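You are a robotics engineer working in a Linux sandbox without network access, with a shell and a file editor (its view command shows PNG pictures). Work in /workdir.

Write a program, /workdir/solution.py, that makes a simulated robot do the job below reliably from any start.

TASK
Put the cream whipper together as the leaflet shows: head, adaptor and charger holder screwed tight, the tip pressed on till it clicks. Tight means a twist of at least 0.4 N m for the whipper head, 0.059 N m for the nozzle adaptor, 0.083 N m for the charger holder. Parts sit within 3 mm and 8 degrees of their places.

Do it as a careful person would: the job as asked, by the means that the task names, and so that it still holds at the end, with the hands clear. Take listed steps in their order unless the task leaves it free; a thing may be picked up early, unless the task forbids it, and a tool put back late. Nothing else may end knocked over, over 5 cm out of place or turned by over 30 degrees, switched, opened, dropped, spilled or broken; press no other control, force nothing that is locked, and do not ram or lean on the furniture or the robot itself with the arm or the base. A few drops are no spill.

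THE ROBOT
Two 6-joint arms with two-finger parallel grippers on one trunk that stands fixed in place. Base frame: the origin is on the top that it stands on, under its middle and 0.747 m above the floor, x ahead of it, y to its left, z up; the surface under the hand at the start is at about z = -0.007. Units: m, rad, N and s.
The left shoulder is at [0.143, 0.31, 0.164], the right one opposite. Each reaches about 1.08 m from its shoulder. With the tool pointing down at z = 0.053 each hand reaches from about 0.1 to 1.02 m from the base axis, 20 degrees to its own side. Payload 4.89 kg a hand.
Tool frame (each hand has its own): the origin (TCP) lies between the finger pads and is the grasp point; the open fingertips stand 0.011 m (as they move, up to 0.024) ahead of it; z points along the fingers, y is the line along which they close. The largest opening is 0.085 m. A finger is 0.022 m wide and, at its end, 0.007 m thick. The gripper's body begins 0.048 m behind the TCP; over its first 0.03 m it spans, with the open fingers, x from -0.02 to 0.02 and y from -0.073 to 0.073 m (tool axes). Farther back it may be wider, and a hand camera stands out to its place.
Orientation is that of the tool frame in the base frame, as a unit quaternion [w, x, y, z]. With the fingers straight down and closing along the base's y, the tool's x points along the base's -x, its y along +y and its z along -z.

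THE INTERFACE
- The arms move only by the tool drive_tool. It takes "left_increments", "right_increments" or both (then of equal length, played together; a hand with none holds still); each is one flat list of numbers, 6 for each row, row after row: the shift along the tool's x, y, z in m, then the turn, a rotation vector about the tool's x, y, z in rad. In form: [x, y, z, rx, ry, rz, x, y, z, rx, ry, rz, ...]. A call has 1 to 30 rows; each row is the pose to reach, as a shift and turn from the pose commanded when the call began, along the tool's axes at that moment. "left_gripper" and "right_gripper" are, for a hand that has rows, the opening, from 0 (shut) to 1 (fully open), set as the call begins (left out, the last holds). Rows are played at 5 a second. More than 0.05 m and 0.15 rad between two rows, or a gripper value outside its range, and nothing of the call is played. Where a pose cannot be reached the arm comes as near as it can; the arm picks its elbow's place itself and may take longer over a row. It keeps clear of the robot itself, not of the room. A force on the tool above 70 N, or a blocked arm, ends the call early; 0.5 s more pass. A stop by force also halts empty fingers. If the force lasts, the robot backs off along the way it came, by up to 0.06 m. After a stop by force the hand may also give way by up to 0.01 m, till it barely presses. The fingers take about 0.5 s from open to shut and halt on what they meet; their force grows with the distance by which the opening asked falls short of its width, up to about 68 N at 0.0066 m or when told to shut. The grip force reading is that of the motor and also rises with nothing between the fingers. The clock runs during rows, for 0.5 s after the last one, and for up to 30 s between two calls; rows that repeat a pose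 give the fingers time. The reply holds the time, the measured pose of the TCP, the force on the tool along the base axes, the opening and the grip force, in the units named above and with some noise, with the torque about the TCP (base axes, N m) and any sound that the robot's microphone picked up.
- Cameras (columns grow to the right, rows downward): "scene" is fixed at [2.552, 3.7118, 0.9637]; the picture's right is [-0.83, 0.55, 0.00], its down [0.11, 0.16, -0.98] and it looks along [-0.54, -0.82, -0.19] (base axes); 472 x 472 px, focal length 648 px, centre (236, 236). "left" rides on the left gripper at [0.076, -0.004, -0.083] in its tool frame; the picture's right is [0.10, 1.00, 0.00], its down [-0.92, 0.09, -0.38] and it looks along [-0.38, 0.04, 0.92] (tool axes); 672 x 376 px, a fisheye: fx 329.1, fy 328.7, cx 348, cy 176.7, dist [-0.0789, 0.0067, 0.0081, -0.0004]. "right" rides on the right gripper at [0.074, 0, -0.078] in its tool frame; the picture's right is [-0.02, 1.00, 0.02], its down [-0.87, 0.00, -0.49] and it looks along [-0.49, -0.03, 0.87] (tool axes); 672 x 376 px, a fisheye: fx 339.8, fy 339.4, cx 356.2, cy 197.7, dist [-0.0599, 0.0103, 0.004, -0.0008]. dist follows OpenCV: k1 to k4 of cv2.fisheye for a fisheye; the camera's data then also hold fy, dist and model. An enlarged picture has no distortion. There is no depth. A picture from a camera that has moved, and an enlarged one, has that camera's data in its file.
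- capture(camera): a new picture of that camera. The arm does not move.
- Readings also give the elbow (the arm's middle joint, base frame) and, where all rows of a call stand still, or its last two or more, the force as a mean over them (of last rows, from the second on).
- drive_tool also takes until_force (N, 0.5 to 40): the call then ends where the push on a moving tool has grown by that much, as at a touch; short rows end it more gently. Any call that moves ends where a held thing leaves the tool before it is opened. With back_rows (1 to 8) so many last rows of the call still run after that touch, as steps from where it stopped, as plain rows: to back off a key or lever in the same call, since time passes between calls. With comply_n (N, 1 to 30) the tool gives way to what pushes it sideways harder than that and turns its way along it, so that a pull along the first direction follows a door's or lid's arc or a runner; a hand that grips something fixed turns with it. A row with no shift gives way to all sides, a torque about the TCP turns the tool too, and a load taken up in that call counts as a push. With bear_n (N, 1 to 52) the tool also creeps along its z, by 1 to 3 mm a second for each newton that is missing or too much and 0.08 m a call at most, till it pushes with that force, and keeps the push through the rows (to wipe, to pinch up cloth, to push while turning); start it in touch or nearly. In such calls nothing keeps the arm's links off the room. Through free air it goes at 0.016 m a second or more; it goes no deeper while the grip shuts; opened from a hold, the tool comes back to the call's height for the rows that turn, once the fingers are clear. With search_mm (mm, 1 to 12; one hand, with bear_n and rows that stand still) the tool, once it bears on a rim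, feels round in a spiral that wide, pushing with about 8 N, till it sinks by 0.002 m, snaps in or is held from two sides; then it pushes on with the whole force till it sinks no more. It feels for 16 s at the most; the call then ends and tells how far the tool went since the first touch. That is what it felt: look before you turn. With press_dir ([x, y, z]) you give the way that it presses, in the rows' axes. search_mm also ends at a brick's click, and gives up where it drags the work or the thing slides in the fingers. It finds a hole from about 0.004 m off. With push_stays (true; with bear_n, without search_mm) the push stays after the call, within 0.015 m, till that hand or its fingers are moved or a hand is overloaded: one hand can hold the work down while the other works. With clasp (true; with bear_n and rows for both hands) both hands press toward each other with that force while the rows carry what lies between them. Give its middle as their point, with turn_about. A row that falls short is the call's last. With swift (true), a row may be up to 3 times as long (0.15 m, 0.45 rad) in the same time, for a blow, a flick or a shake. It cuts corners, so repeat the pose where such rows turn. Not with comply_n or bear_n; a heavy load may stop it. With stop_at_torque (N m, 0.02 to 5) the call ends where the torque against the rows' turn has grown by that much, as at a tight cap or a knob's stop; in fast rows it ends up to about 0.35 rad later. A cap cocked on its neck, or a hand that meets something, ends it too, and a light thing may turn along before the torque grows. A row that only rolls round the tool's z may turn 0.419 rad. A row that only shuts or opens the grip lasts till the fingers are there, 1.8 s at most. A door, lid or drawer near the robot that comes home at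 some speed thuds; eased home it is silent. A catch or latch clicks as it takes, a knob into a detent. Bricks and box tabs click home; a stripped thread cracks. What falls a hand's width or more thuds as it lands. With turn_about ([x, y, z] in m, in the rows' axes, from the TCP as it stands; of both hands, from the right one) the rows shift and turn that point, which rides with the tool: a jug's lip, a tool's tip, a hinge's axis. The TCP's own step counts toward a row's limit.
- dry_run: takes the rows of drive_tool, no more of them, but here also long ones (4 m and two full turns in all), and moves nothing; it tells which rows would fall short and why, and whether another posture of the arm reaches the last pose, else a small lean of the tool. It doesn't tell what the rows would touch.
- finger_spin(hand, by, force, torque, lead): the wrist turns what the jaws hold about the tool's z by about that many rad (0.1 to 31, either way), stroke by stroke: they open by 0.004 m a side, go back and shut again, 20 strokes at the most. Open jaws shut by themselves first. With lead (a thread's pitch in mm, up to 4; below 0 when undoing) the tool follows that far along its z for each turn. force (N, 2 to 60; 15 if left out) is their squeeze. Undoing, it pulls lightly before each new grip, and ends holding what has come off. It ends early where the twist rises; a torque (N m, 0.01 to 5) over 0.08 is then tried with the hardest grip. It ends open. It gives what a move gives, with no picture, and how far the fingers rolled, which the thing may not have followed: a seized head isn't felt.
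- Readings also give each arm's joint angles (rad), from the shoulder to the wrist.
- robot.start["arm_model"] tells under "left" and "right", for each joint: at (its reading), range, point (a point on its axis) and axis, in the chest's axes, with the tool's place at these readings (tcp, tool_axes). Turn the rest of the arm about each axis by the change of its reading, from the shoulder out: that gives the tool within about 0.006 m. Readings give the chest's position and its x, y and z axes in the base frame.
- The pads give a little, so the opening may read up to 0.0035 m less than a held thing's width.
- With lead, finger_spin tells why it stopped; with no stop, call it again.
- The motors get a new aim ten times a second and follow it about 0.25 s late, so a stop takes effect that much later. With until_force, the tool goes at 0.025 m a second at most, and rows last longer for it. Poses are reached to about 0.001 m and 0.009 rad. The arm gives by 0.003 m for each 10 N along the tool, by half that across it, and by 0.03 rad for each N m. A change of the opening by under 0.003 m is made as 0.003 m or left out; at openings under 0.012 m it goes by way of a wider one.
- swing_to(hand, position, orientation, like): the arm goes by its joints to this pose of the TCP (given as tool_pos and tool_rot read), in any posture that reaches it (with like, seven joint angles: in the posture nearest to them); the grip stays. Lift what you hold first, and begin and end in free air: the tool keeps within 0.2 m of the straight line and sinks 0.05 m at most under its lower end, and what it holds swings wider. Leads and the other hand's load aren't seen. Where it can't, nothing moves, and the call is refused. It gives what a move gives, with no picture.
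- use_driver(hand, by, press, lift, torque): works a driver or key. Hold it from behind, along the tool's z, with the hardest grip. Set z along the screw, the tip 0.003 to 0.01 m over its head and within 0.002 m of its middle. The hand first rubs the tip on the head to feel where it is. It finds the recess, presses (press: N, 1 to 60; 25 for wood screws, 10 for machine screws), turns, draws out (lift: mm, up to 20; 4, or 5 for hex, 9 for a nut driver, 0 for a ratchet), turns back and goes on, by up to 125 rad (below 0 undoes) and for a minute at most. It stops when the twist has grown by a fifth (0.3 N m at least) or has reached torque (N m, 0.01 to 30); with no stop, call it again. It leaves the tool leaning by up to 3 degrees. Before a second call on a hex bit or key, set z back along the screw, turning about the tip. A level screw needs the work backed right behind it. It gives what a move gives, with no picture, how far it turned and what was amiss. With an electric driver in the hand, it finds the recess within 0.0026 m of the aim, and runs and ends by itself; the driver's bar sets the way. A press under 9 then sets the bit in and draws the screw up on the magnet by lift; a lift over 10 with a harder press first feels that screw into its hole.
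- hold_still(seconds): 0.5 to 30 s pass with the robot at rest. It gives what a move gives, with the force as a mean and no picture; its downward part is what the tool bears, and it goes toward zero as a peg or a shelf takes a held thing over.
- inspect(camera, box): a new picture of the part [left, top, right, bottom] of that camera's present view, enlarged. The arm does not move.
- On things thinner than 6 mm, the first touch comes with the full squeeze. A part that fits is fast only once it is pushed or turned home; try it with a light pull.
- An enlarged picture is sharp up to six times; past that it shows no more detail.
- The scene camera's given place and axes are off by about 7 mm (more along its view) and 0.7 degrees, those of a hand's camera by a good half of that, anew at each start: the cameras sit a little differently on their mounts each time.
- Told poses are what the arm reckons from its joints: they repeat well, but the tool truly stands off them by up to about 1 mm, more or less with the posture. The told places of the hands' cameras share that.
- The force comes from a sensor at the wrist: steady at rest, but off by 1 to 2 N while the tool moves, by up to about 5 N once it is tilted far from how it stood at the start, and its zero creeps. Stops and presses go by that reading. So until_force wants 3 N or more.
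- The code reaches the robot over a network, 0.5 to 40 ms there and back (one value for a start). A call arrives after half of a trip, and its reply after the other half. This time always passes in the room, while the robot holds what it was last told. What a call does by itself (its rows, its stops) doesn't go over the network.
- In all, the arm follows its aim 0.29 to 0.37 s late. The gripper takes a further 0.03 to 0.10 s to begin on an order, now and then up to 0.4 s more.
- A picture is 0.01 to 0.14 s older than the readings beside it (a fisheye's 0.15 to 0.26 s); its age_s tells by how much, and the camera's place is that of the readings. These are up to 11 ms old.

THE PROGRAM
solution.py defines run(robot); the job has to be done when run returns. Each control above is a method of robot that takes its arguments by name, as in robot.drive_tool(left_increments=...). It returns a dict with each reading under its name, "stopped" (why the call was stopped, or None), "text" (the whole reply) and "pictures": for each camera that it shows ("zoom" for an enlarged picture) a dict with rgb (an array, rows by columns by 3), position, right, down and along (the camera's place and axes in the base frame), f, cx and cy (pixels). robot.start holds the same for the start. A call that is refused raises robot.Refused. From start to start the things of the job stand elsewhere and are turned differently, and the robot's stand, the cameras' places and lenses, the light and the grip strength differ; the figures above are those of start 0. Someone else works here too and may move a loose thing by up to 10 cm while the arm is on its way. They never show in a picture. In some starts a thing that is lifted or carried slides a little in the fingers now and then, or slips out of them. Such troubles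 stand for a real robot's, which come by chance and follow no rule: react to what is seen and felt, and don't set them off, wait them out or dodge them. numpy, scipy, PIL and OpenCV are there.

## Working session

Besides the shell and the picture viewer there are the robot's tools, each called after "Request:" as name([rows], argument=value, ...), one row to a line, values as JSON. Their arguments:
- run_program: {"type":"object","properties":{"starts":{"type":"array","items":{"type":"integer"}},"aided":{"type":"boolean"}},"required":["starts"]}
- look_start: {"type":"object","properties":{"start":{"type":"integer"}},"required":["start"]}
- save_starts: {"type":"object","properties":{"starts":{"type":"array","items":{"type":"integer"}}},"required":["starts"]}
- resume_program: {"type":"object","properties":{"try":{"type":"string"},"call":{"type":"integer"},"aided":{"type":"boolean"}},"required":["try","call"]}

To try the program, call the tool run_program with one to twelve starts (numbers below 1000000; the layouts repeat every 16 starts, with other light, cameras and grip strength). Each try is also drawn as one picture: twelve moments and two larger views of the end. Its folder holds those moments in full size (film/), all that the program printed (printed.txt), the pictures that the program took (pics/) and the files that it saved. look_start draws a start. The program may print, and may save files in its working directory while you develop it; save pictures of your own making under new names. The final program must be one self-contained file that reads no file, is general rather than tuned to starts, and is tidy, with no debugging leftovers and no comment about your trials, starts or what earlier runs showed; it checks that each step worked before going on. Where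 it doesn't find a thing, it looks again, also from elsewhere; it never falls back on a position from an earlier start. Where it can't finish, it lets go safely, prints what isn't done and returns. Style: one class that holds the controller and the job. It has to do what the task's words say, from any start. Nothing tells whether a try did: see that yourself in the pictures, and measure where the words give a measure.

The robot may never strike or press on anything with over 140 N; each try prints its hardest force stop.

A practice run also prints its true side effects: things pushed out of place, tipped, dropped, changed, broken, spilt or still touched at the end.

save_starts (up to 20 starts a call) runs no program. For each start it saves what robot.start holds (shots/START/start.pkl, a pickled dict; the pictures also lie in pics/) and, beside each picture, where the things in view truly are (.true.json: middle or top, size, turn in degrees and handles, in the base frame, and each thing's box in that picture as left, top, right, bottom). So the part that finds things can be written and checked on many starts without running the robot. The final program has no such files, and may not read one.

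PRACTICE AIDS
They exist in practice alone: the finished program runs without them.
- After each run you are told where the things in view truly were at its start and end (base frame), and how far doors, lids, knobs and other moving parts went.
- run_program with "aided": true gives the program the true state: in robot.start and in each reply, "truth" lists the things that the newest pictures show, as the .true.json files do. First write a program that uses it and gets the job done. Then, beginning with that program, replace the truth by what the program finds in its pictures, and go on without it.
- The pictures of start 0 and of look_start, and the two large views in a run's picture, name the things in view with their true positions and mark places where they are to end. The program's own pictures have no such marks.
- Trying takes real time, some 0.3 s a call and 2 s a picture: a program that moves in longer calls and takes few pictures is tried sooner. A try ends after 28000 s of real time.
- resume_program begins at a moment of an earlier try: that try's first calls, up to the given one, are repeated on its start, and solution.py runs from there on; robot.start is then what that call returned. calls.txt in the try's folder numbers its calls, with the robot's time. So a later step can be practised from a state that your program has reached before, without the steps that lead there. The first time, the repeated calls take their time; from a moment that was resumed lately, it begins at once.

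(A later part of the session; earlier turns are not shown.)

```bash
cd /workdir && cat src/30_find.py
```

```text
    # ------------------------------------------------------------------ the survey of the table

    def look_round(self, hand, point):
        """Wide pictures to all sides, with the tool at a point."""
        views = []
        q = np.fmax.reduce(self.solve(hand, pose(point, -UP, heading(np.arange(3.0)))))
        for q[5] in np.linspace(-2.5, 2.5, 5) * (1 if self.joints(hand)[5] < 0 else -1):
            if self.travel(hand, q):
                self.rest()
                views.append(self.look(hand))
        return views

    def cover(self, view, balls):
        """The part of a wide picture that balls take up."""
        mask = np.zeros(view.size[::-1], np.uint8)
        rays = balls[:, :3] - view.camera[:3, 3]
        ahead = rays @ view.camera[:3, 2] > 0.13
        discs = pose(balls[ahead, :3], rays[ahead])
        ring = heading(np.arange(10) * np.pi / 5)
        rims = discs[:, None, :3, 3] + np.einsum("nij,kj->nki", discs[:, :3, :3], ring) * balls[ahead, 3, None, None]
        for rim in np.round(self.project(view, rims)).astype(np.int32):
            cv2.fillConvexPoly(mask, rim, 1)
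        return mask > 0

    def robot_cover(self, view):
        """The part of a wide picture that shows the robot, or nothing."""
        mask = self.cover(view, np.vstack([self.mast()] + [self.arm_balls(hand) for hand in HANDS])).astype(np.uint8)
        for low, high in self.hand_boxes(view.hand, view.opening)[:9]:
            points = placed(view.tool, grid(*np.linspace(low - MM, high + MM, 5).T))
            cv2.fillConvexPoly(mask, cv2.convexHull(self.project(view, points).astype(np.int32)), 1)
        rows, columns = np.indices(mask.shape)
        return (mask > 0) | (np.hypot(columns - view.lens["cx"], rows - view.lens["cy"]) > 0.98 * view.lens["f"])

    @staticmethod
    def bare(view):
        """Where a view shows the table's own colour."""
        red, blue, light = np.moveaxis(cv2.GaussianBlur(view.tone, (0, 0), 0.8), -1, 0)
        return (red > -0.09) & (red < 0.05) & (np.abs(blue) < 0.07) & (light > -0.6) & (light < 0.35)

    def gather(self, views, images, points):
        """At points, the mean of the views' images, and how many of the views see each point."""
        total, count = np.zeros(points.shape[:-1]), np.zeros(points.shape[:-1])
        for view, image in zip(views, images):
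            layers = np.dstack([image * view.clear, view.clear]).astype(np.float32)
            value, seen = np.moveaxis(self.sample(layers, self.project(view, points), outside=0), -1, 0)
            total, count = total + value, count + seen
        return total / np.maximum(count, 0.5), count

    def bare_map(self, views, height=0.0):
        return self.gather(views, [self.bare(view) for view in views], MAP + UP * (self.table + height))[0]

    def on_map(self, image, points):
        return self.sample(image.astype(np.float32), (points - MAP[0, 0])[..., 1::-1] / CELL, outside=0)

    def rule_out(self, views, balls):
        """Leaves out of the views what is already accounted for."""
        for view in views:
            view.clear &= ~self.cover(view, balls + [0, 0, 0, 0.004])

    def find_leaflet(self, views):
        """Finds the leaflet's stand by its straight foot, with bare table before it and at both ends."""
        bare = self.bare_map(views)
        cells = np.dstack(np.meshgrid(np.arange(0, 0.8, CELL), np.arange(-0.8, 0.8, CELL), [self.table], indexing="ij"))
        best = None
        for angle in np.radians(np.arange(-100, 100, 1.5)):
            frame = motion(turn=UP * angle)
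            turned = self.on_map(bare, placed(frame, cells))
            strip, patch = ndimage.uniform_filter(turned, (5, 95)), ndimage.uniform_filter(turned, 5)
            ends = np.minimum(np.roll(patch, 62, 1), np.roll(patch, -62, 1))
            score = (np.roll(strip, 5, 0) - strip - np.roll(strip, -10, 0) + 0.5 * ends)[5:]
            row, column = np.unravel_index(np.argmax(score), score.shape)
            if best is None or score.max() > best[0]:
                covered = column - 65 + np.nonzero(turned[row + 6, column - 65:column + 66] < 0.3)[0]
                best = score.max(), frame[:3, 0], placed(frame, cells[row + 2, covered])
        score, back, foot = best
        if score < 0.7:
            raise RuntimeError("the leaflet is not in sight")
        width = np.linalg.norm(foot[-1] - foot[0])
        sheet = foot[0] + grid(np.linspace(0, 1, 22), np.linspace(0, 1, 17)) @ [foot[-1] - foot[0],
                                                                                 width * (0.44 * back + 0.63 * UP)]
        self.leaflet = np.column_stack([sheet + 0.008 * back, np.full(len(sheet), 0.016)])
        return back

    def find_table(self, views, back):
        """Finds how far the table reaches, and the wall behind the leaflet."""
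        labels = ndimage.label(ndimage.binary_opening(self.bare_map(views) > 0.6, iterations=3))[0]
        region = labels == 1 + np.argmax(np.bincount(labels.ravel())[1:])
        top = np.zeros(region.shape, np.uint8)
        cv2.fillConvexPoly(top, cv2.convexHull(np.argwhere(region)[:, ::-1].astype(np.int32)), 1)
        self.edge_distance = ndimage.distance_transform_edt(top) * CELL
        normals = heading(np.arctan2(back[1], back[0]) + np.linspace(-0.3, 0.3, 41))
        normal = normals[np.argmin((MAP[region] @ normals.T).max(0))]
        above = ndimage.binary_opening(self.bare_map(views, 0.1) * top > 0.6, iterations=2)
        self.walls = [(normal, np.percentile(MAP[above] @ normal, 99.9) - 0.01)]

    def find_clutter(self, views):
        """Fills with balls whatever else lies or stands on the table."""
        self.clutter = np.zeros((0, 4))
        images = [(view.tone[..., 0] > 0.07) | (view.tone[..., 2] < -0.7) for view in views]
        from_plates = ndimage.distance_transform_edt(self.floor(MAP) == self.table) * CELL
        in_reach = (np.linalg.norm(MAP, axis=2) < 0.78) & (MAP[..., 0] > -0.05)
        for height in (0.015, 0.058):
            share, count = self.gather(views, images, MAP + UP * (self.table + height))
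            inside = in_reach & (self.edge_distance > 1.8 * height) & (from_plates > 0.8 * height)
            solid = ndimage.binary_opening((share > 0.75) & (count > 1.5) & inside)
            labels = ndimage.label(solid)[0]
            solid &= np.bincount(labels.ravel())[labels] > 35
            levels = self.table + np.arange(height - 0.005, 0, -0.012)
            points = MAP[::2, ::2][solid[::2, ::2]][:, None] + UP * levels[:, None]
            balls = np.insert(points.reshape(-1, 3), 3, 0.007, axis=1)
            self.clutter = np.vstack([self.clutter, balls])
            self.rule_out(views, balls)

    def sightings(self, name, views):
        """Points at which the views may show a part, the likeliest first."""
        radius, length = self.radius(name), self.length(name)
        bare, count = self.gather(views, [self.bare(view) for view in views], MAP + UP * self.table)
        seen = (count > 0.5) & (self.floor(MAP) == self.table)
        apart = ndimage.uniform_filter(bare * seen, 30) / (ndimage.uniform_filter(1.0 * seen, 30) + 0.05)
        if name in ("bottle", "head"):
            images, heights = [~self.bare(view) for view in views], [length, 0.04]
        else:
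            images, heights = [self.likeness(name, view.tone) for view in views], [min(radius, length), 0.7 * length]
        scores = []
        for height, weight in zip(heights, (1, 0.7)):
            share, count = self.gather(views, images, MAP + UP * (self.table + height))
            share = share * count / (count + 0.5)
            blur = min(radius, 0.02) * 0.55 / CELL
            scores.append(weight * (ndimage.gaussian_filter(share, blur) - ndimage.gaussian_filter(share, 3 * blur + 4)))
        score = np.max(scores, 0) * np.minimum(apart, 0.6) * (self.edge_distance > 0)
        peaks = (score == ndimage.maximum_filter(score, 15)) & (score > max(0.02, 0.3 * score.max()))
        points = []
        for peak in np.argwhere(peaks)[np.argsort(-score[peaks])[:4]]:
            near = np.linalg.norm(MAP - MAP[tuple(peak)], axis=2) < max(length, 2 * radius) * 0.6
            weights = np.maximum(score[near] - 0.6 * score[tuple(peak)], 0)
            points.append(np.average(MAP[near], 0, weights) + UP * self.table)
        return points

    # ------------------------------------------------------------------ close looks

    def viewpoints(self, hand, point, height, without):
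        """Two postures from which a camera sees a point from opposite sides, and how good they are."""
        lean, bearing, roll = grid([0, 0.35, 0.7], np.arange(8) * np.pi / 4, np.arange(12) * np.pi / 6)[84:].T
        along = heading(bearing) * np.tan(lean)[:, None] - UP
        frames = pose(point - along * height, along, heading(roll))
        q = self.solve(hand, frames)
        other_arm = self.standing_by(OTHER[hand])
        room = self.clearance(hand, q, np.vstack([self.surroundings(), other_arm]), OPEN)
        frames, q, lean, room = (values[room > 0.008] for values in (frames, q, lean, room))
        if len(q) < 2:
            return -np.inf, None
        rays = unit((frames @ self.mount[hand])[:, :3, 3] - point)
        balls = np.vstack([self.surroundings(without), other_arm])
        nearest = np.clip(rays @ (balls[:, :3] - point).T, 0.03, height)[..., None] * rays[:, None]
        sight = (np.linalg.norm(point + nearest - balls[:, :3], axis=2) - balls[:, 3]).min(1)
        merit = 30 * np.minimum(room, 0.025) + 30 * np.minimum(sight, 0.02) - lean
        merit += self.random.normal(size=len(q)) * self.variety
        pairs = (merit[:, None] + merit - 0.5 * frames[:, :3, 0] @ frames[:, :3, 0].T
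                 + 2 * np.minimum(np.linalg.norm(rays[:, None] - rays, axis=2), 0.5)
                 - 0.03 * (np.abs(q - self.joints(hand)).sum(1)[:, None] + np.abs(q[:, None] - q).sum(2)))
        return pairs.max(), q[list(np.unravel_index(np.argmax(pairs), pairs.shape))]

    def look_at(self, point, radius, height, without=()):
        """Enlarged pictures of a ball round a point from two sides, by the hand that gets there best."""
        options = [(*self.viewpoints(hand, point, height, without), hand) for hand in HANDS if not self.held[hand]]
        _, postures, hand = max(options, key=lambda option: option[0])
        if postures is None:
            raise RuntimeError("no camera gets near enough")
        self.park(OTHER[hand])
        views = []
        for q in postures:
            self.go(hand, q, low=True)
            self.set_jaws(hand, OPEN)
            views.append(self.zoom(hand, point, radius))
        return views

    def attitudes(self, name):
        """The ways in which a part can come to rest, as frames with its middle over the origin."""
        ups = {"bottle": [UP, (1, 0, 0)], "gasket": [UP, -UP, (1, 0, 0), (0.4, 0, 1), (0.4, 0, -1)],
               "head": [UP, -UP, (0, 0.4, -1), (0, -0.4, -1), *heading(np.radians(np.arange(-30, 211, 30)))]}
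        frames = []
        for up in ups.get(name, [UP, -UP, (1, 0, 0)]):
            frame = np.linalg.inv(pose(UP * self.length(name) / 2, up, (0.1, 1, 0.2)))
            frame = shifted(frame, -UP * self.lowest_point(name, frame))
            turns = 1 if name != "head" and abs(frame[2, 2]) > 0.99 else 18 if name in ("head", "gasket") else 60
            frames += [motion(turn=UP * angle) @ frame for angle in np.arange(turns) * 2 * np.pi / turns]
        return frames

    def edge_maps(self, name, view):
        """For eight directions, a reduced picture of how near an edge is that might be the part's."""
        def reduced(image):
            return cv2.resize(image, None, fx=1 / 3, fy=1 / 3, interpolation=cv2.INTER_AREA)

        down, across = np.gradient(reduced(view.colour), axis=(0, 1))
        like = self.likeness(name, reduced(view.tone))
        weight = 1 if like is None else 0.2 + 0.8 * cv2.dilate(like, np.ones((5, 5)))
        maps = []
        for x, y, _ in heading(np.arange(8) * np.pi / 8):
            slope, askew = (np.linalg.norm(a * across + b * down, axis=2) for a, b in ((x, y), (y, -x)))
            strength = np.maximum(slope - 1.2 * askew - 1, 0)
            maps.append(cv2.GaussianBlur(cv2.dilate(weight * strength / (strength + 5), np.ones((3, 3))), (0, 0), 1.2))
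        return np.pad(maps, ((0, 0), (1, 1), (1, 1)))

    def rough_matches(self, name, views, point):
        """The resting frames near a point in which a part's outline best matches the views' edges."""
        steps = np.arange(-15, 16) * 1.5 * MM
        shifts = grid(steps, steps, [0, 0.007, 0.014])
        maps = [self.edge_maps(name, view) for view in views]
        matches = []
        for frame in shifted(np.array(self.attitudes(name)), point):
            score = np.zeros(len(shifts))
            for view, edges in zip(views, maps):
                points, tangents, _, _ = self.outline(self.solids(name), view, frame @ np.diag([MM * self.scale] * 3 + [1]))
                points, tangents = points[::2], tangents[::2]
                pixels = self.project(view, points)
                x, y = (self.project(view, points + 0.01 * tangents) - pixels).T
                direction = np.round(np.arctan2(-x, y) * 8 / np.pi).astype(int) % 8
                slopes = np.array([self.project(view, points + MM * axis) - pixels for axis in np.eye(3)]) / MM
                cells = np.clip((pixels + np.tensordot(shifts, slopes, 1) + 3.5) / 3, 0, view.size // 3 + 1).astype(int)
                score += edges[direction, cells[..., 1], cells[..., 0]].sum(1) / (len(points) + 10)
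            score *= np.where(shifts[:, 2] > 0, 0.85, 1)
            matches.append((score.max(), shifted(frame, shifts[np.argmax(score)])))
        return [frame for _, frame in sorted(matches, key=lambda match: -match[0])[:4]]

    def refine(self, name, views, frame, loose=False, sizing=0.0):
        """Fits a part that rests on the table or, if loose, may lean on something."""
        turn = 0.08 if name == "head" or abs(frame[2, 2]) < 0.999 else 0
        spread = [2 * MM, 2 * MM, 2 * MM * loose, 0.1 * loose, 0.1 * loose, turn, sizing]
        return self.fit_part(views, name, frame, pose(self.middle(name, frame)), spread)

    def recognise(self, name, views, point):
        """A part's frame near a point, the quality of its fit and its scale."""
        sizing = 0.03 if name == "gasket" and "bottle" not in self.parts else 0
        fits = [self.refine(name, views, frame, sizing=sizing) for frame in self.rough_matches(name, views, point)]
        flat = max(fits, key=lambda fit: fit[1] * (1 if self.lowest_point(name, fit[0]) < self.table + 3 * MM else 0.85))
        leaning = self.refine(name, views, flat[0], loose=True, sizing=sizing)
        return leaning if 0.8 * leaning[1] > flat[1] else flat

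    def examine(self, name, point):
        """Takes a close look at a place; tells whether the part rests there."""
        middle = point + UP * (0.07 if name == "bottle" else 0.015)
        try:
            views = self.look_at(middle, max(self.length(name) / 2, 1.2 * self.radius(name)) + 0.022, 0.15)
        except RuntimeError:
            return False
        frame, quality, scale = self.recognise(name, views, point)
        if quality > LEAST_FIT[name]:
            self.scale = scale
            self.note(name, frame)
        return name in self.parts

    def find(self, name, views):
        """Examines the places where the views may show a part; tells whether it is at one of them."""
        return any(self.examine(name, point) for point in self.sightings(name, views))

    def search(self, name):
        """Looks for a part where it was last, then from above that place, then from elsewhere."""
        lookouts = grid([0.15, 0.45], [-0.35, 0.0, 0.35], [0.38])
        lookouts[:, :2] += self.random.normal(size=(6, 2)) * 0.15 * self.variety
        if name in self.last_seen:
            last = self.last_seen[name]
            if last[2] < self.table + 0.03 and self.examine(name, np.r_[last[:2], self.table]):
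                return True
            if self.hold is not None and name in SEATS and np.linalg.norm((last - self.seat(name, 2))[:2]) < 0.02:
                if self.examine(name, self.seat(name, 2)):
                    return True
            lookouts = np.vstack([np.r_[last[:2], 0.32], lookouts[np.argsort(np.linalg.norm(lookouts - last, axis=1))]])
        for point in lookouts:
            free = [hand for hand in HANDS if not self.held[hand]]
            hand = min(free, key=lambda hand: abs(np.linalg.norm((point - SHOULDER * MIRROR[hand])[:2]) - 0.55))
            self.park(OTHER[hand])
            self.set_jaws(hand, OPEN)
            views = self.look_round(hand, point)
            self.rule_out(views, self.surroundings())
            if len(views) > 1 and self.find(name, views):
                return True
        return False

    def note(self, name, frame):
        """Notes where a part is; what is fitted together moves as one."""
        self.parts[name] = frame
        if name in self.fitted:
            bottle = frame @ np.linalg.inv(self.fitted[name])
            self.parts.update({part: bottle @ local for part, local in self.fitted.items()})

    def forget(self, name):
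        for part in self.fitted if name in self.fitted else [name]:
            frame = self.parts.pop(part)
            self.last_seen[part] = np.r_[self.middle(part, frame)[:2], self.lowest_point(part, frame)]

    def zoom_on(self, hand, name, frame):
        self.rest()
        return self.zoom(hand, self.middle(name, frame), max(0.6 * self.length(name), 1.5 * self.radius(name)) + 0.008)

    def sight(self, hand, name):
        """Measures a part afresh from where the hand is, and makes sure that it has stayed in place."""
        before = self.parts[name]
        frame, quality, _ = self.refine(name, [self.zoom_on(hand, name, before)], before)
        if quality < LEAST_FIT[name] or np.linalg.norm(self.middle(name, frame) - self.middle(name, before)) > 5 * MM:
            self.forget(name)
            raise RuntimeError(f"the {name} is no longer where it was")
        self.note(name, frame)

    def measure(self, name):
        """Sees from two sides exactly where the top of the bottle, or the head on it, is."""
        frame = self.parts[name]
        top = placed(frame, UP * self.length(name))
        stacked = [part for part in self.parts if part in self.fitted or self.on_seat(part)]
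        summit = max(self.parts[part][2, 3] + self.length(part) for part in stacked)
        views = self.look_at(top + UP * 0.01, 0.048, max(summit - top[2] + 0.03, 0.055), stacked)
        spread = [2 * MM, 2 * MM, 1.5 * MM, 0, 0, 0.1 * (name == "head"), 0]
        starts = [frame @ motion(turn=UP * angle) for angle in (0, -0.35, 0.35)[:3 if name == "head" else 1]]
        frame, quality, _ = max((self.fit_part(views, name, start, pose(top), spread) for start in starts),
                                key=lambda fit: fit[1])
        if quality < LEAST_FIT[name]:
            raise RuntimeError(f"the {name} can't be made out")
        self.note(name, frame)
```

```bash
cd /workdir && cat src/40_handle.py
```

```text
    # ------------------------------------------------------------------ choosing grips and places

    def room(self, hand, frames, balls, opening, closed=None):
        return self.clearance(hand, self.solve(hand, frames), balls, opening, closed, table_slack=0.01)

    def grips(self, name):
        """Tool frames that take a part as it lies, the kind of each grip, and how good it is."""
        frame, axis = self.parts[name], self.parts[name][:3, 2]
        lowest, first, last = np.array(GRIPS[name]) * MM * self.scale
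        radius = self.radius(name)
        tip = self.fingertip(2 * radius)
        kinds = grid(np.radians(np.arange(0, 360, 15)), np.linspace(lowest, last, 5))
        kind, roll = grid(np.arange(len(kinds)), np.radians(np.arange(0, 360, 15))).T
        kind, roll = kind.astype(int), roll[:, None]
        lean, height = kinds[kind, :1], kinds[kind, 1:]
        level = frame[:3, 0] if abs(axis[2]) > 0.7 else unit(np.cross(axis, UP))
        across = np.cos(roll) * level + np.sin(roll) * np.cross(axis, level)
        inward = np.cross(axis, across)
        along = np.sin(lean) * inward - np.cos(lean) * axis
        front = frame[:3, 3] + height * axis + 9 * MM * np.sin(lean) * inward
        keep = (along[:, 2] < -0.33) & (np.abs(across[:, 2]) < (0.55 if name == "head" else 0.2))
        if name == "head":
            keep &= np.abs(across @ frame[:3, 1]) < 0.75
        tools, kind = pose(front - tip * along, along, np.cross(across, along))[keep], kind[keep]
        corners = grid([-0.011, 0.011], [-radius - 0.016, radius + 0.016], [tip])
        bottom = (tools[:, 2, :3] @ corners.T).min(1) + tools[:, 2, 3]
        tools = shifted(tools, UP * np.maximum(self.lowest_point(name, frame) + 1.5 * MM - bottom, 0)[:, None])

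        def in_tools(points):
            return np.einsum("nji,nkj->nki", tools[:, :3, :3], points - tools[:, None, :3, 3])

        line = in_tools(placed(frame, np.linspace(first, last, 30)[:, None] * UP))
        on_pad = (np.abs(line[..., 0]) < 0.011) & (line[..., 2] < tip - MM) & (line[..., 2] > tip - 0.037)
        contact = on_pad.mean(1) * (last - first)
        balls = self.part_balls(name, frame)
        local = in_tools(balls[:, :3])
        on_palm = np.any((np.abs(local[..., 0]) < 0.02 + balls[:, 3]) & (local[..., 2] - balls[:, 3] < -0.046), 1)
        merit = (np.minimum(contact / min(last - first, 0.018), 1) - 0.5 * (1 + tools[:, 2, 2])
                 - np.abs(tools[:, 2, 1]) + 0.3 * np.minimum(tools[:, :3, 0] @ axis, 0))
        if name == "head":
            merit -= 0.3 * np.abs(tools[:, :3, 1] @ frame[:3, 1])
        keep = (contact > min(5 * MM, 0.4 * (last - first))) & ~on_palm
        return tools[keep], kind[keep], merit[keep]

    def lowest_point(self, name, frame):
        heights = []
        for solid, local in self.solids(name):
            axis, foot = frame[:3, :3] @ local[:3, 2], placed(frame, local[:3, 3] * MM * self.scale)
            heights.append(foot[2] + np.min(self.profile(solid) @ [-np.hypot(*axis[:2]), axis[2]]))
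        return min(heights)

    def free_grips(self, hand, name, balls):
        """Of each kind of grip the best one for which there is room, best first: (score, kind, tool frame)."""
        tools, kinds, merit = self.grips(name)
        width = 2 * self.radius(name)
        room = np.minimum(self.room(hand, tools, balls, width + JAW_PLAY, width),
                          self.room(hand, shifted(tools, UP * self.hover(name)), balls, width + 2 * JAW_PLAY))
        roll = np.abs(np.nan_to_num(self.solve(hand, tools)[:, 5]))
        score = merit + np.minimum(room, 0.01) * 100 - 0.05 * roll + self.random.normal(size=len(tools)) * self.variety
        best = {}
        for i in np.argsort(-score):
            if room[i] > 0.001:
                best.setdefault(kinds[i], (score[i], kinds[i], tools[i]))
        return list(best.values())

    def hover(self, name):
        """How far above its grip the hand waits to look at a part."""
        return 0.07 if name in ("bottle", "head") else 0.05

    def seat(self, name, stage):
        """Where a part's foot is when it can first touch (stage 0), rests by itself (1) or is home (2)."""
        base, offset, *heights = SEATS[name]
        frame = self.parts[base] if base in self.fitted else pose(self.seat(base, 2))
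        return placed(frame, np.array([offset, 0, heights[stage]]) * MM * self.scale)

    def on_seat(self, name):
        frame = self.parts[name]
        miss = frame[:3, 3] - self.seat(name, 1)
        return frame[2, 2] > 0.985 and np.hypot(*miss[:2]) < 3 * MM and -15 * MM < miss[2] < 8 * MM

    def choose_place(self, hand, name, grip, q, other_arm):
        """The best frame in which a hand, coming from q, holds a part on its seat: (score, frame)."""
        balls = np.vstack([self.surroundings([name]), other_arm])
        at_seat = np.vstack([self.surroundings([name, "bottle", "gasket"]), other_arm])
        places = pose(self.seat(name, 1), UP, heading(np.radians(np.arange(0, 360, 10)))) @ np.linalg.inv(grip)
        lift, width = self.seat(name, 0) - self.seat(name, 1) + UP * 0.02, 2 * self.radius(name)
        room = np.minimum(self.room(hand, places, at_seat, width + JAW_PLAY, width),
                          self.room(hand, shifted(places, lift), balls, width + JAW_PLAY))
        apart = self.room(hand, places, other_arm, width + JAW_PLAY)
        there = self.solve(hand, places)
        effort = np.abs(there - q).max(1) + np.abs(there[:, 4] - np.pi / 2)
        if name == "head":
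            effort += 4 * np.maximum(3 - self.roll_left(hand, there), 0)
        score = 100 * np.minimum(room - 0.01, 0) + 50 * np.minimum(apart - 0.035, 0) - 0.08 * effort
        score = np.where(room > 0.001, score, -np.inf)
        return score.max(), places[np.argmax(score)]

    def choose_pick(self, hand, name, other_arm):
        """The best grip with which a hand can take a part straight to its seat, or None."""
        best, chosen = -np.inf, None
        for score, kind, pick in self.free_grips(hand, name, np.vstack([self.surroundings([name]), other_arm])):
            if score > best + 0.1 and (kind == 0 or name not in ("gasket", "head")):
                grip = np.linalg.inv(pick) @ self.parts[name]
                score += self.choose_place(hand, name, grip, self.solve(hand, pick), other_arm)[0]
                if score > best:
                    best, chosen = score, pick
        return chosen

    def free_spots(self, balls):
        """Points on the table, and how much room there is round each."""
        spots = grid(np.arange(0.1, 0.7, 0.035), np.arange(-0.56, 0.57, 0.035), [self.table])
        low = balls[balls[:, 2] < self.table + 0.3]
        room = [(np.linalg.norm(spots[:, None, :2] - low[:, :2], axis=2) - low[:, 3]).min(1),
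                self.on_map(self.edge_distance, spots) - 0.04]
        return spots, np.min(room + [distance - spots @ normal for normal, distance in self.walls], 0)

    def choose_move(self, name, spots, hands):
        """The best way to put a part down at one of the spots, as near upright as can be: (hand, pick, place)."""
        frame, width = self.parts[name], 2 * self.radius(name)
        tilts = np.append(np.radians(TILTS[name]), np.arccos(np.clip(frame[2, 2], -1, 1)))
        spot, bearing = grid(np.arange(len(spots)), np.radians(np.arange(0, 360, 20))).T
        stands = pose(spots[spot.astype(int)], UP, heading(bearing))
        best, chosen = -np.inf, None
        for hand in hands:
            balls = np.vstack([self.surroundings([name]), self.standing_by(OTHER[hand])])
            options = itertools.product(enumerate(tilts), self.free_grips(hand, name, balls), (1, -1))
            for (rank, tilt), (score, _, pick), sign in options:
                score -= rank + 3 * (tilt > 1.5 and rank > 0)
                if score < best + 0.1 or tilt == 0 and sign < 0:
                    continue
                turn = motion(turn=(0, sign * tilt, 0)) @ np.linalg.inv(self.gripped(name, pick))
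                turn = shifted(turn, -np.r_[self.middle(name, turn @ frame)[:2], self.lowest_point(name, turn @ frame)])
                if (turn @ pick)[2, 2] > 0.01:
                    continue
                places = stands @ turn @ pick
                there = self.solve(hand, places)
                room = np.minimum(self.clearance(hand, there, balls, width + JAW_PLAY, width, table_slack=0.002),
                                  self.room(hand, shifted(places, UP * self.hover(name)), balls, width + JAW_PLAY))
                effort = np.abs(there - self.solve(hand, pick)).max(1) + np.abs(there[:, 4] - np.pi / 2)
                total = np.where(room > 0.001, score + 100 * np.minimum(room - 0.01, 0) - 0.08 * effort, -np.inf)
                if total.max() > best:
                    best, chosen = total.max(), (hand, pick, places[np.argmax(total)])
        return chosen

    def gripped(self, name, tool):
        """A part's frame, turned about its axis so that y is the line along which the fingers close."""
        frame = self.parts[name]
        return pose(frame[:3, 3], frame[:3, 2], np.cross(tool[:3, 1], frame[:3, 2]))

    def holds(self, hand, sites, loose):
        """Postures in which an arm can steady the bottle at one of the sites: (merit, the site's index, joints)."""
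        balls = np.vstack([self.surroundings(self.fitted), self.standing_by(OTHER[hand])])
        index, bearing, flip = grid(np.arange(len(sites)), np.radians(np.arange(0, 360, 12)), (1, -1)).T
        index, along = index.astype(int), heading(bearing)
        frames = pose(sites[index] + UP * HOLD_HEIGHT - along * HOLD_SHORT, along, UP)
        q, before = self.solve(hand, frames, flip), self.solve(hand, shifted(frames, -along * STAND_OFF), flip)
        room = np.minimum(self.clearance(hand, q, balls, OPEN, 2 * self.radius("bottle")),
                          self.clearance(hand, before, balls, OPEN))
        index, along, q, room = (values[room > 0.006] for values in (index, along, q, room))
        limbs = [(sites[index], sites[index] - 0.3 * along)] + [link[:2] for link in self.skeleton(hand, q)[1]]
        apart = np.min([plan_distance(loose, a, b) for a, b in limbs], 0)
        reach = np.linalg.norm((sites[index] - SHOULDER * MIRROR[OTHER[hand]])[:, :2], axis=1)
        merit = (50 * np.minimum(room, 0.014) + 6 * np.minimum(apart - 0.17, 0).sum(1) - np.abs(reach - 0.55)
                 + 0.3 * np.abs(np.sin(q[:, 4])) + self.random.normal(size=len(q)) * self.variety)
        return zip(merit, index, q)

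    def room_to_turn(self, hand, site, other_arm):
        """Whether a hand can turn all the way round above the bottle at a site."""
        frames = pose(site + UP * 0.138 * self.scale, -UP, heading(np.radians(np.arange(0, 360, 15))))
        q = self.solve(hand, np.concatenate([frames, shifted(frames, UP * 0.12)]))
        q = q[~np.isnan(q[:, 0])]
        return (len(q) >= 42 and self.clearance(hand, q, self.surroundings(self.fitted), OPEN).min() > 0.015
                and self.clearance(hand, q, other_arm, 0.075).min() > 0.004)

    def choose_site(self):
        """Chooses the helping hand, where the bottle is to stand, and how it is steadied there."""
        bottle = self.parts["bottle"]
        names = [name for name in self.parts if name not in self.fitted]
        loose = np.reshape([self.middle(name, self.parts[name]) for name in names], (-1, 3))
        spots, room = self.free_spots(self.surroundings(self.fitted))
        here = np.r_[bottle[:2, 3], self.table]
        sites = np.vstack([here, spots[(room > 0.06) & (len(self.fitted) == 1)]])
        moved = (np.arange(len(sites)) > 0) | (bottle[2, 2] < 0.99)
        cost = 0.8 * moved + np.linalg.norm(sites - here, axis=1)
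        options, out_of_reach = [], {}
        for hand in HANDS:
            out_of_reach[hand] = sum(not self.free_grips(OTHER[hand], name, self.surroundings([name])) for name in names)
            options += [(merit - cost[index] - out_of_reach[hand], hand, index, q)
                        for merit, index, q in self.holds(hand, sites, loose)]
        best, weighed = -np.inf, []
        for merit, hand, index, q in sorted(options, key=lambda option: -option[0]):
            if merit <= best or len(weighed) >= 12:
                break
            if any(hand == earlier and np.abs(q - other).max() < 0.3 for earlier, other in weighed):
                continue
            arm = self.arm_balls(hand, q, 2 * self.radius("bottle"))
            if not self.room_to_turn(OTHER[hand], sites[index], arm):
                continue
            weighed.append((hand, q))
            if moved[index] and not self.choose_move("bottle", sites[[index]], HANDS):
                continue
            self.note("bottle", pose(sites[index]) if moved[index] else bottle)
            merit += out_of_reach[hand] - sum(self.choose_pick(OTHER[hand], name, arm) is None for name in names)
            self.note("bottle", bottle)
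            if merit > best:
                best, self.helper, self.worker, self.site, self.hold = merit, hand, OTHER[hand], sites[index], q
        return best > -np.inf
```

```bash
cd /workdir && cat src/45_act.py src/50_job.py
```

```text
    # ------------------------------------------------------------------ taking and putting down

    def grasp(self, hand, name, carried=False):
        """Shuts the jaws on a part and checks that it is between them."""
        self.set_jaws(hand, 0)
        tool, width, wanted = self.tool(hand), self.width(hand), 2 * self.radius(name)
        if not (0.008 if name == "gasket" else wanted - 5 * MM) < width < wanted + 3 * MM:
            self.set_jaws(hand, max(width, wanted) + JAW_PLAY)
            self.forget(name)
            raise RuntimeError(f"the {name} is not between the fingers")
        frame = np.linalg.inv(tool) @ (self.gripped(name, tool) if name == "gasket" else self.parts[name])
        if carried:
            frame = pose(frame[:3, 3] * [1, 0, 1], frame[:3, 2] * [1, 0, 1], frame[:3, 0])
        self.held[hand] = SimpleNamespace(name=name, frame=frame, width=width, pick=tool, carried=carried)

    def release(self, hand):
        """Opens the jaws and lifts them clear of the part."""
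        name, frame = self.held[hand].name, self.tool(hand) @ self.held[hand].frame
        self.set_jaws(hand, 2 * self.radius(name) + JAW_PLAY)
        self.held[hand] = None
        self.note(name, frame)
        self.withdraw(hand, UP * self.hover(name))

    def measure_grip(self, hand):
        """Sees how a carried part sits in the fingers; gives how far its foot is from where it was thought to be."""
        grip = self.held[hand]
        view = self.zoom_on(hand, grip.name, self.tool(hand) @ grip.frame)
        if abs(self.width(hand) - grip.width) > 4 * MM:
            raise RuntimeError(f"the {grip.name} has left the fingers")
        before, pivot = view.tool @ grip.frame, view.tool @ motion(UP * 0.015)
        spread = np.array([MM, 0.4 * MM, MM, 0.01, 0.05, 0.03 if grip.name == "head" else 0.01, 0])
        squash = self.width(hand) / 2 / self.radius("gasket") if grip.name == "gasket" else 1.0
        frame, quality, _ = self.fit_part([view], grip.name, before, pivot, spread, squash)
        slid = self.fit_part([view], grip.name, before, pivot, spread * [3, 1, 3, 1, 3, 1, 0], squash)
        if slid[1] > 1.15 * quality:
            frame, quality, _ = slid
        if quality < LEAST_FIT[grip.name]:
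            raise RuntimeError(f"the {grip.name} can't be made out in the fingers")
        grip.frame = np.linalg.inv(view.tool) @ frame
        return np.linalg.norm((frame - before)[:3, 3])

    def take(self, hand, name, pick):
        width, grip = 2 * self.radius(name), np.linalg.inv(self.parts[name]) @ pick
        self.park(OTHER[hand])
        self.set_jaws(hand, width + 2 * JAW_PLAY)
        self.go(hand, shifted(pick, UP * self.hover(name)))
        self.sight(hand, name)
        pick = self.parts[name] @ grip
        self.set_jaws(hand, width + JAW_PLAY)
        self.align(hand, shifted(pick, UP * (self.hover(name) - 0.012)), 0.7 * MM)
        self.lower(hand, (self.tool(hand) - pick)[2, 3], 0.025, until_force=6)
        if (self.tool(hand) - pick)[2, 3] > 3 * MM:
            self.forget(name)
            raise RuntimeError(f"the fingers met something above the {name}")
        self.grasp(hand, name, carried=True)
        self.lower(hand, -self.hover(name))
        self.measure_grip(hand)

    def put_down(self, hand, frame):
        """Puts the carried part down on the table in a given frame."""
        grip = self.held[hand]
        self.go(hand, shifted(frame, UP * 0.03) @ np.linalg.inv(grip.frame))
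        self.measure_grip(hand)
        self.align(hand, shifted(frame, UP * 0.008) @ np.linalg.inv(grip.frame), 2 * MM)
        self.touch(hand, 0.012, 0.008)
        self.release(hand)
        self.forget(grip.name)

    def relocate(self, name, spots=None):
        """Moves a part to one of the spots, or to where it is easier to take, and finds it there."""
        if spots is None:
            spots, room = self.free_spots(np.vstack([self.surroundings([name]), self.helping_arm()]))
            reach = [np.linalg.norm((spots - SHOULDER * MIRROR[hand])[:, :2], axis=1) for hand in HANDS]
            merit = np.minimum(room, 0.14) - 0.2 * np.maximum(np.abs(np.array(reach) - 0.58).max(0), 0.08)
            spots = spots[np.argsort(-merit - self.random.normal(size=len(spots)) * (0.005 + 0.03 * self.variety))[:8]]
        move = self.choose_move(name, spots, [hand for hand in HANDS if not self.held[hand]])
        if not move and self.steadied():
            self.let_go()
            move = self.choose_move(name, spots, HANDS)
        if not move:
            raise RuntimeError(f"no hand can take the {name}")
        hand, pick, place = move
        frame = place @ np.linalg.inv(pick) @ self.parts[name]
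        self.take(hand, name, pick)
        self.put_down(hand, frame)
        self.locate(name)

    def locate(self, name):
        if name not in self.parts and not self.search(name):
            self.let_go()
            raise RuntimeError(f"the {name} is nowhere to be seen")

    # ------------------------------------------------------------------ steadying the bottle

    def steadied(self):
        return self.helper is not None and self.held[self.helper] is not None and not self.held[self.helper].carried

    def helping_arm(self):
        """Balls that fill the helping arm while it steadies the bottle."""
        if self.hold is None:
            return np.zeros((0, 4))
        return self.arm_balls(self.helper, self.hold, 2 * self.radius("bottle"))

    def top_part(self):
        return "head" if "head" in self.fitted else "bottle"

    def arrange(self):
        """Sees to it that the bottle stands where one hand can steady it and the other can work on it."""
        def in_place():
            frame = self.parts["bottle"]
            return self.site is not None and frame[2, 2] > 0.99 and np.linalg.norm(frame[:3, 3] - self.site) < 0.008

        self.locate("bottle")
        for _ in range(4):
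            if self.steadied() or in_place():
                return
            self.hold = self.site = None
            found = self.choose_site()
            if len(self.fitted) > 1 and not found:
                break
            if not in_place():
                self.relocate("bottle", self.site[None] if found else None)
        raise RuntimeError("the bottle can't be steadied")

    def steady(self):
        if self.steadied():
            return
        hand = self.helper
        self.park(self.worker)
        self.set_jaws(hand, OPEN)
        hold = self.skeleton(hand, self.hold)[0][0]
        self.go(hand, self.straight_line(hand, self.hold, -hold[:3, 2] * STAND_OFF)[-1])
        hold = shifted(hold, (self.parts["bottle"][:3, 3] - self.site) * [1, 1, 0])
        self.sight(hand, self.top_part())
        self.align(hand, hold @ motion(-UP * (STAND_OFF - 0.005)), MM)
        try:
            self.align(hand, hold, MM)
            self.grasp(hand, "bottle")
        except RuntimeError:
            self.set_jaws(hand, OPEN)
            self.withdraw(hand, -hold[:3, 2] * STAND_OFF)
            raise

    def let_go(self):
        if self.steadied():
            self.park(self.worker)
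            self.set_jaws(self.helper, OPEN)
            self.held[self.helper] = None
            self.withdraw(self.helper, -self.tool(self.helper)[:3, 2] * STAND_OFF)

    # ------------------------------------------------------------------ fitting the parts

    def foot_above(self, hand, stage):
        grip = self.held[hand]
        return (self.tool(hand) @ grip.frame)[2, 3] - self.seat(grip.name, stage)[2]

    def set_on(self, name):
        """Carries the part in the working hand to its seat and lowers it as far as it goes."""
        hand, grip = self.worker, self.held[self.worker]
        for _ in range(4):
            score, place = self.choose_place(hand, name, grip.frame, self.joints(hand), self.helping_arm())
            if score == -np.inf:
                raise RuntimeError(f"the {name} can't be set on in this grip")
            self.go(hand, shifted(place, self.seat(name, 0) - self.seat(name, 1) + UP * 0.02), low=True)
            if self.measure_grip(hand) < 2 * MM:
                break
        frame = pose(self.seat(name, 0) + UP * 0.005, UP, (self.tool(hand) @ grip.frame)[:3, 0])
        self.align(hand, frame @ np.linalg.inv(grip.frame))
        self.touch(hand, self.foot_above(hand, 2) + 2 * MM)
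        slack = (8 if name in ("adaptor", "holder") else 2) * MM
        if self.foot_above(hand, 1) > slack:
            self.press(hand, 10 if name in TWISTS else 20, search_mm=3)
        if abs(self.width(hand) - grip.width) > 4 * MM or self.foot_above(hand, 0) > -MM:
            raise RuntimeError(f"the {name} did not go on")
        grip.carried = False
        self.note(name, self.tool(hand) @ grip.frame)

    def come_over(self, name, height, opening, closed, turning=False):
        """Brings the working hand, pointing down, over a part on the whipper.

        Gives how far it has to go down for the fingertips to be at a height on the part.
        """
        hand, frame = self.worker, self.parts[name]
        foot = np.r_[self.seat(name, 1)[:2], frame[2, 3]]
        frames = pose(foot + UP * (height + self.fingertip(closed)), -UP, heading(np.radians(np.arange(0, 360, 5))))
        q = self.solve(hand, frames)
        room = self.clearance(hand, q, self.obstacles(hand, [name, "bottle", "gasket"]), opening, closed)
        if name == "head":
            room[np.abs(frames[:, :3, 1] @ frame[:3, 1]) > 0.65] = -1
        ease = self.roll_left(hand, q) if turning else -np.abs(q - self.joints(hand))[:, 5]
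        best = np.argmax(100 * np.minimum(room, 0.006) + 0.1 * np.nan_to_num(ease))
        if room[best] < -MM:
            raise RuntimeError(f"there is no room above the {name}")
        drop = self.length("valve port" if name == "head" else name) - height + 0.008
        self.set_jaws(hand, opening)
        self.go(hand, shifted(frames[best], UP * (drop + 0.014)), low=True)
        self.align(hand, shifted(frames[best], UP * drop), 0.35 * MM if turning else 0.7 * MM)
        return (self.tool(hand) - frames[best])[2, 3]

    def reach_round(self, name):
        """Puts the open fingers round a part on the whipper from above, with the wrist wound back."""
        hand, width = self.worker, 2 * self.radius(name)
        if self.held[hand]:
            self.release(hand)
        self.parts[name][2, 3] = min(self.parts[name][2, 3], self.seat(name, 1)[2])
        height = (GRIPS[name][0] + 1) * MM * self.scale
        drop = self.come_over(name, height, width + JAW_PLAY, width, turning=True)
        if self.lower(hand, drop, 0.025, until_force=6)["stopped"]:
            self.forget(name)
            raise RuntimeError(f"the fingers met something above the {name}")

    def wind_down(self, name):
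        """Screws a part down in long strokes until the twist rises."""
        hand = self.worker
        for _ in range(16):
            if not self.held[hand] or self.roll_left(hand, self.joints(hand)) < 0.5:
                self.reach_round(name)
                self.grasp(hand, name)
            angle = min(self.roll_left(hand, self.joints(hand)), 2.99)
            if self.turn(hand, self.seat(name, 1), angle, 0.39 * MM * self.scale * angle, stop_at_torque=0.3)["stopped"]:
                break
        self.reach_round(name)

    def spin_down(self, name):
        """Spins a light part down between the fingers until the twist rises."""
        hand = self.worker
        self.reach_round(name)
        self.grasp(hand, name)
        self.call("finger_spin", hand=hand, by=26, force=15, torque=0.1, lead=2.0 * self.scale)
        self.note(name, self.tool(hand) @ self.held[hand].frame)
        self.held[hand] = None
        if self.roll_left(hand, self.joints(hand)) < 0.7:
            self.turn(hand, self.tool(hand)[:3, 3], -1.2)

    def tighten(self, name):
        """Twists the part between the fingers a little at a time, well past tight; gives the twist that it took."""
        hand, twists = self.worker, [0.0]
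        self.rest()
        unloaded = self.twist(hand)
        self.grasp(hand, name)
        for _ in range(25):
            self.drive(hand, [(0, 0, 0, 0, 0, 0.02)] * 3)
            twists.append(self.twist(hand) - unloaded)
            if min(twists[-2:]) > max(1.6 * TWISTS[name], TWISTS[name] + 0.07):
                break
        self.release(hand)
        return sorted(twists)[-2]

    def feel_top(self, name, force=0):
        """Finds a part's height with the fingertips on its top, after pushing it with a force."""
        hand = self.worker
        opening = 0.03 * self.scale if name == "gasket" else 0.0
        self.come_over(name, self.length(name), opening, opening)
        to_foot = self.fingertip(opening) + self.length(name)
        touched = self.touch(hand, self.tool(hand)[2, 3] - to_foot - self.seat(name, 2)[2] + 5 * MM)
        if touched and force:
            self.press(hand, force)
        foot = np.r_[self.seat(name, 2)[:2], self.tool(hand)[2, 3] - to_foot]
        self.withdraw(hand, UP * 0.04)
        self.note(name, pose(foot))
        if not touched:
            self.forget(name)
            raise RuntimeError(f"the {name} is not on its seat")

    def fasten(self, name):
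        """Screws or pushes a part home and checks that it got there."""
        hand = self.worker
        if name in TWISTS:
            (self.wind_down if name == "head" else self.spin_down)(name)
            twist = self.tighten(name)
            (self.measure if name == "head" else self.feel_top)(name)
            if twist < 1.2 * TWISTS[name]:
                raise RuntimeError(f"the {name} is not tight")
        else:
            if self.held[hand]:
                self.release(hand)
            self.feel_top(name, 10 if name == "charger" else 50)
        if abs(self.parts[name][2, 3] - self.seat(name, 2)[2]) > (6 if name == "holder" else 2.5) * MM:
            raise RuntimeError(f"the {name} is not home")
        self.fitted[name] = np.linalg.inv(self.parts["bottle"]) @ self.parts[name]

    # ------------------------------------------------------------------ the job

    def calibrate(self, hand):
        """Learns how a camera sits on its hand and how it shows the table; gives its views all round."""
        self.set_jaws(hand, OPEN)
        pads = [self.zoom(hand, placed(self.tool(hand), (0, y, -0.005)), 0.028) for y in (-0.046, 0.046)]
        self.mount[hand], _ = self.fit_mount(pads)
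        self.table_tone.pop(hand, None)
        views = self.look_round(hand, LOOKOUT * MIRROR[hand])
        tones = []
        for view in views:
            pixels = self.project(view, grid(np.arange(0.1, 0.4, 0.01), np.arange(-0.3, 0.3, 0.01), [self.table]))
            tones.append(self.sample(view.tone, pixels)[self.sample(view.clear.astype(np.float32), pixels, 0) > 0.9])
        self.table_tone[hand] = np.median(np.vstack(tones), 0)
        for view in views:
            self.balance(view)
        return views

    def feel_table(self, views):
        """Finds the table's height with the fingertips, at a bare spot."""
        spots, room = self.free_spots(self.surroundings())
        room = np.minimum(room, self.on_map(ndimage.distance_transform_edt(self.bare_map(views) > 0.5) * CELL, spots))
        spots = spots[np.argsort(0.1 * np.linalg.norm(spots - (0.35, 0, 0), axis=1) - np.minimum(room, 0.06))[:20]]
        for spot, hand in itertools.product(spots, HANDS):
            q = self.solve(hand, pose(spot + UP * 0.045, -UP, heading(np.arange(12) * np.pi / 6)))
            free = self.clearance(hand, q, np.vstack([self.surroundings(), self.standing_by(OTHER[hand])]), 0.0) > 0.02
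            if free.any():
                self.park(OTHER[hand])
                self.set_jaws(hand, 0)
                self.go(hand, min(q[free], key=lambda posture: np.abs(posture - self.joints(hand)).max()))
                touched = self.touch(hand, 0.04)
                height = self.tool(hand)[2, 3] - self.fingertip(0.0)
                self.withdraw(hand, UP * 0.05)
                if touched:
                    self.table = height
                    return
        raise RuntimeError("the table was not felt")

    def survey(self):
        """Finds the room's fixed things and all the parts."""
        for hand in HANDS:
            self.withdraw(hand, UP * max(LOOKOUT[2] - 0.01 - self.tool(hand)[2, 3], 0))
        for hand in sorted(HANDS, key=lambda hand: -self.tool(hand)[1, 3] * MIRROR[hand][1]):
            self.go(hand, pose(LOOKOUT * MIRROR[hand], -UP, (-1, 0, 0)))
        views = [view for hand in HANDS for view in self.calibrate(hand)]
        self.find_table(views, self.find_leaflet(views))
        self.rule_out(views, self.leaflet)
        self.parts = {}
        self.clutter = np.vstack([self.part_balls("bottle", pose(point)) for point in self.sightings("bottle", views)[:2]])
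        self.feel_table(views)
        for name in ("gasket", "piston", "adaptor", "charger", "bottle", "holder", "tip", "head"):
            if name == "bottle":
                self.clutter = self.clutter[:0]
            if self.find(name, views) or self.search(name):
                self.rule_out(views, self.part_balls(name, self.parts[name]))
            elif name in ("gasket", "bottle"):
                raise RuntimeError(f"the {name} is nowhere to be seen")
        self.find_clutter(views)

    def bring(self, name):
        """Takes a part to its seat, by way of another place or attitude if it can't be taken as it lies."""
        for _ in range(4):
            pick = self.choose_pick(self.worker, name, self.helping_arm())
            if pick is not None:
                self.steady()
                self.measure(self.top_part())
                self.take(self.worker, name, pick)
                return self.set_on(name)
            self.relocate(name)
        raise RuntimeError(f"no grip takes the {name} to its seat")

    def add(self, name):
        self.arrange()
        self.locate(name)
        if not self.on_seat(name):
            self.bring(name)
        elif not self.steadied():
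            self.steady()
            self.measure(self.top_part())
        self.fasten(name)

    def recover(self):
        """After a mishap, puts back what is still carried and lifts the working hands clear."""
        self.rest()
        for hand, grip in self.held.items():
            if hand == self.helper and self.steadied():
                continue
            if grip and abs(self.width(hand) - grip.width) > 4 * MM:
                self.held[hand] = None
                self.note(grip.name, self.tool(hand) @ grip.frame)
                self.forget(grip.name)
            elif grip and grip.carried:
                self.lower(hand, -0.07)
                self.go(hand, shifted(grip.pick, UP * 0.04))
                self.touch(hand, 0.04, 0.02)
                self.release(hand)
                self.forget(grip.name)
            elif grip:
                self.release(hand)
            if self.clearance(hand, self.joints(hand), self.surroundings())[0] < 0.03 and self.tool(hand)[2, 3] < 0.3:
                self.withdraw(hand, UP * 0.06)

    def persist(self, step, *arguments):
        """Tries a step until it has worked, each time a little differently; tells whether it did."""
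        for attempt in range(ATTEMPTS):
            self.variety = 0.06 * attempt
            try:
                if attempt:
                    self.recover()
                step(*arguments)
                return True
            except Exception as error:
                self.report(error)
        return False

    @staticmethod
    def report(error):
        print(f"Setback: {error}")

    def clear_away(self):
        self.recover()
        self.let_go()
        for hand in HANDS:
            self.park(hand)

    def assemble(self):
        if self.persist(self.survey):
            all(self.persist(self.add, name) for name in PARTS[1:])
        self.persist(self.clear_away)
        missing = [name for name in PARTS if name not in self.fitted]
        print(f"Not done: {', '.join(missing)} not fitted." if missing else "The whipper is put together.")


def run(robot):
    WhipperAssembler(robot).assemble()
```

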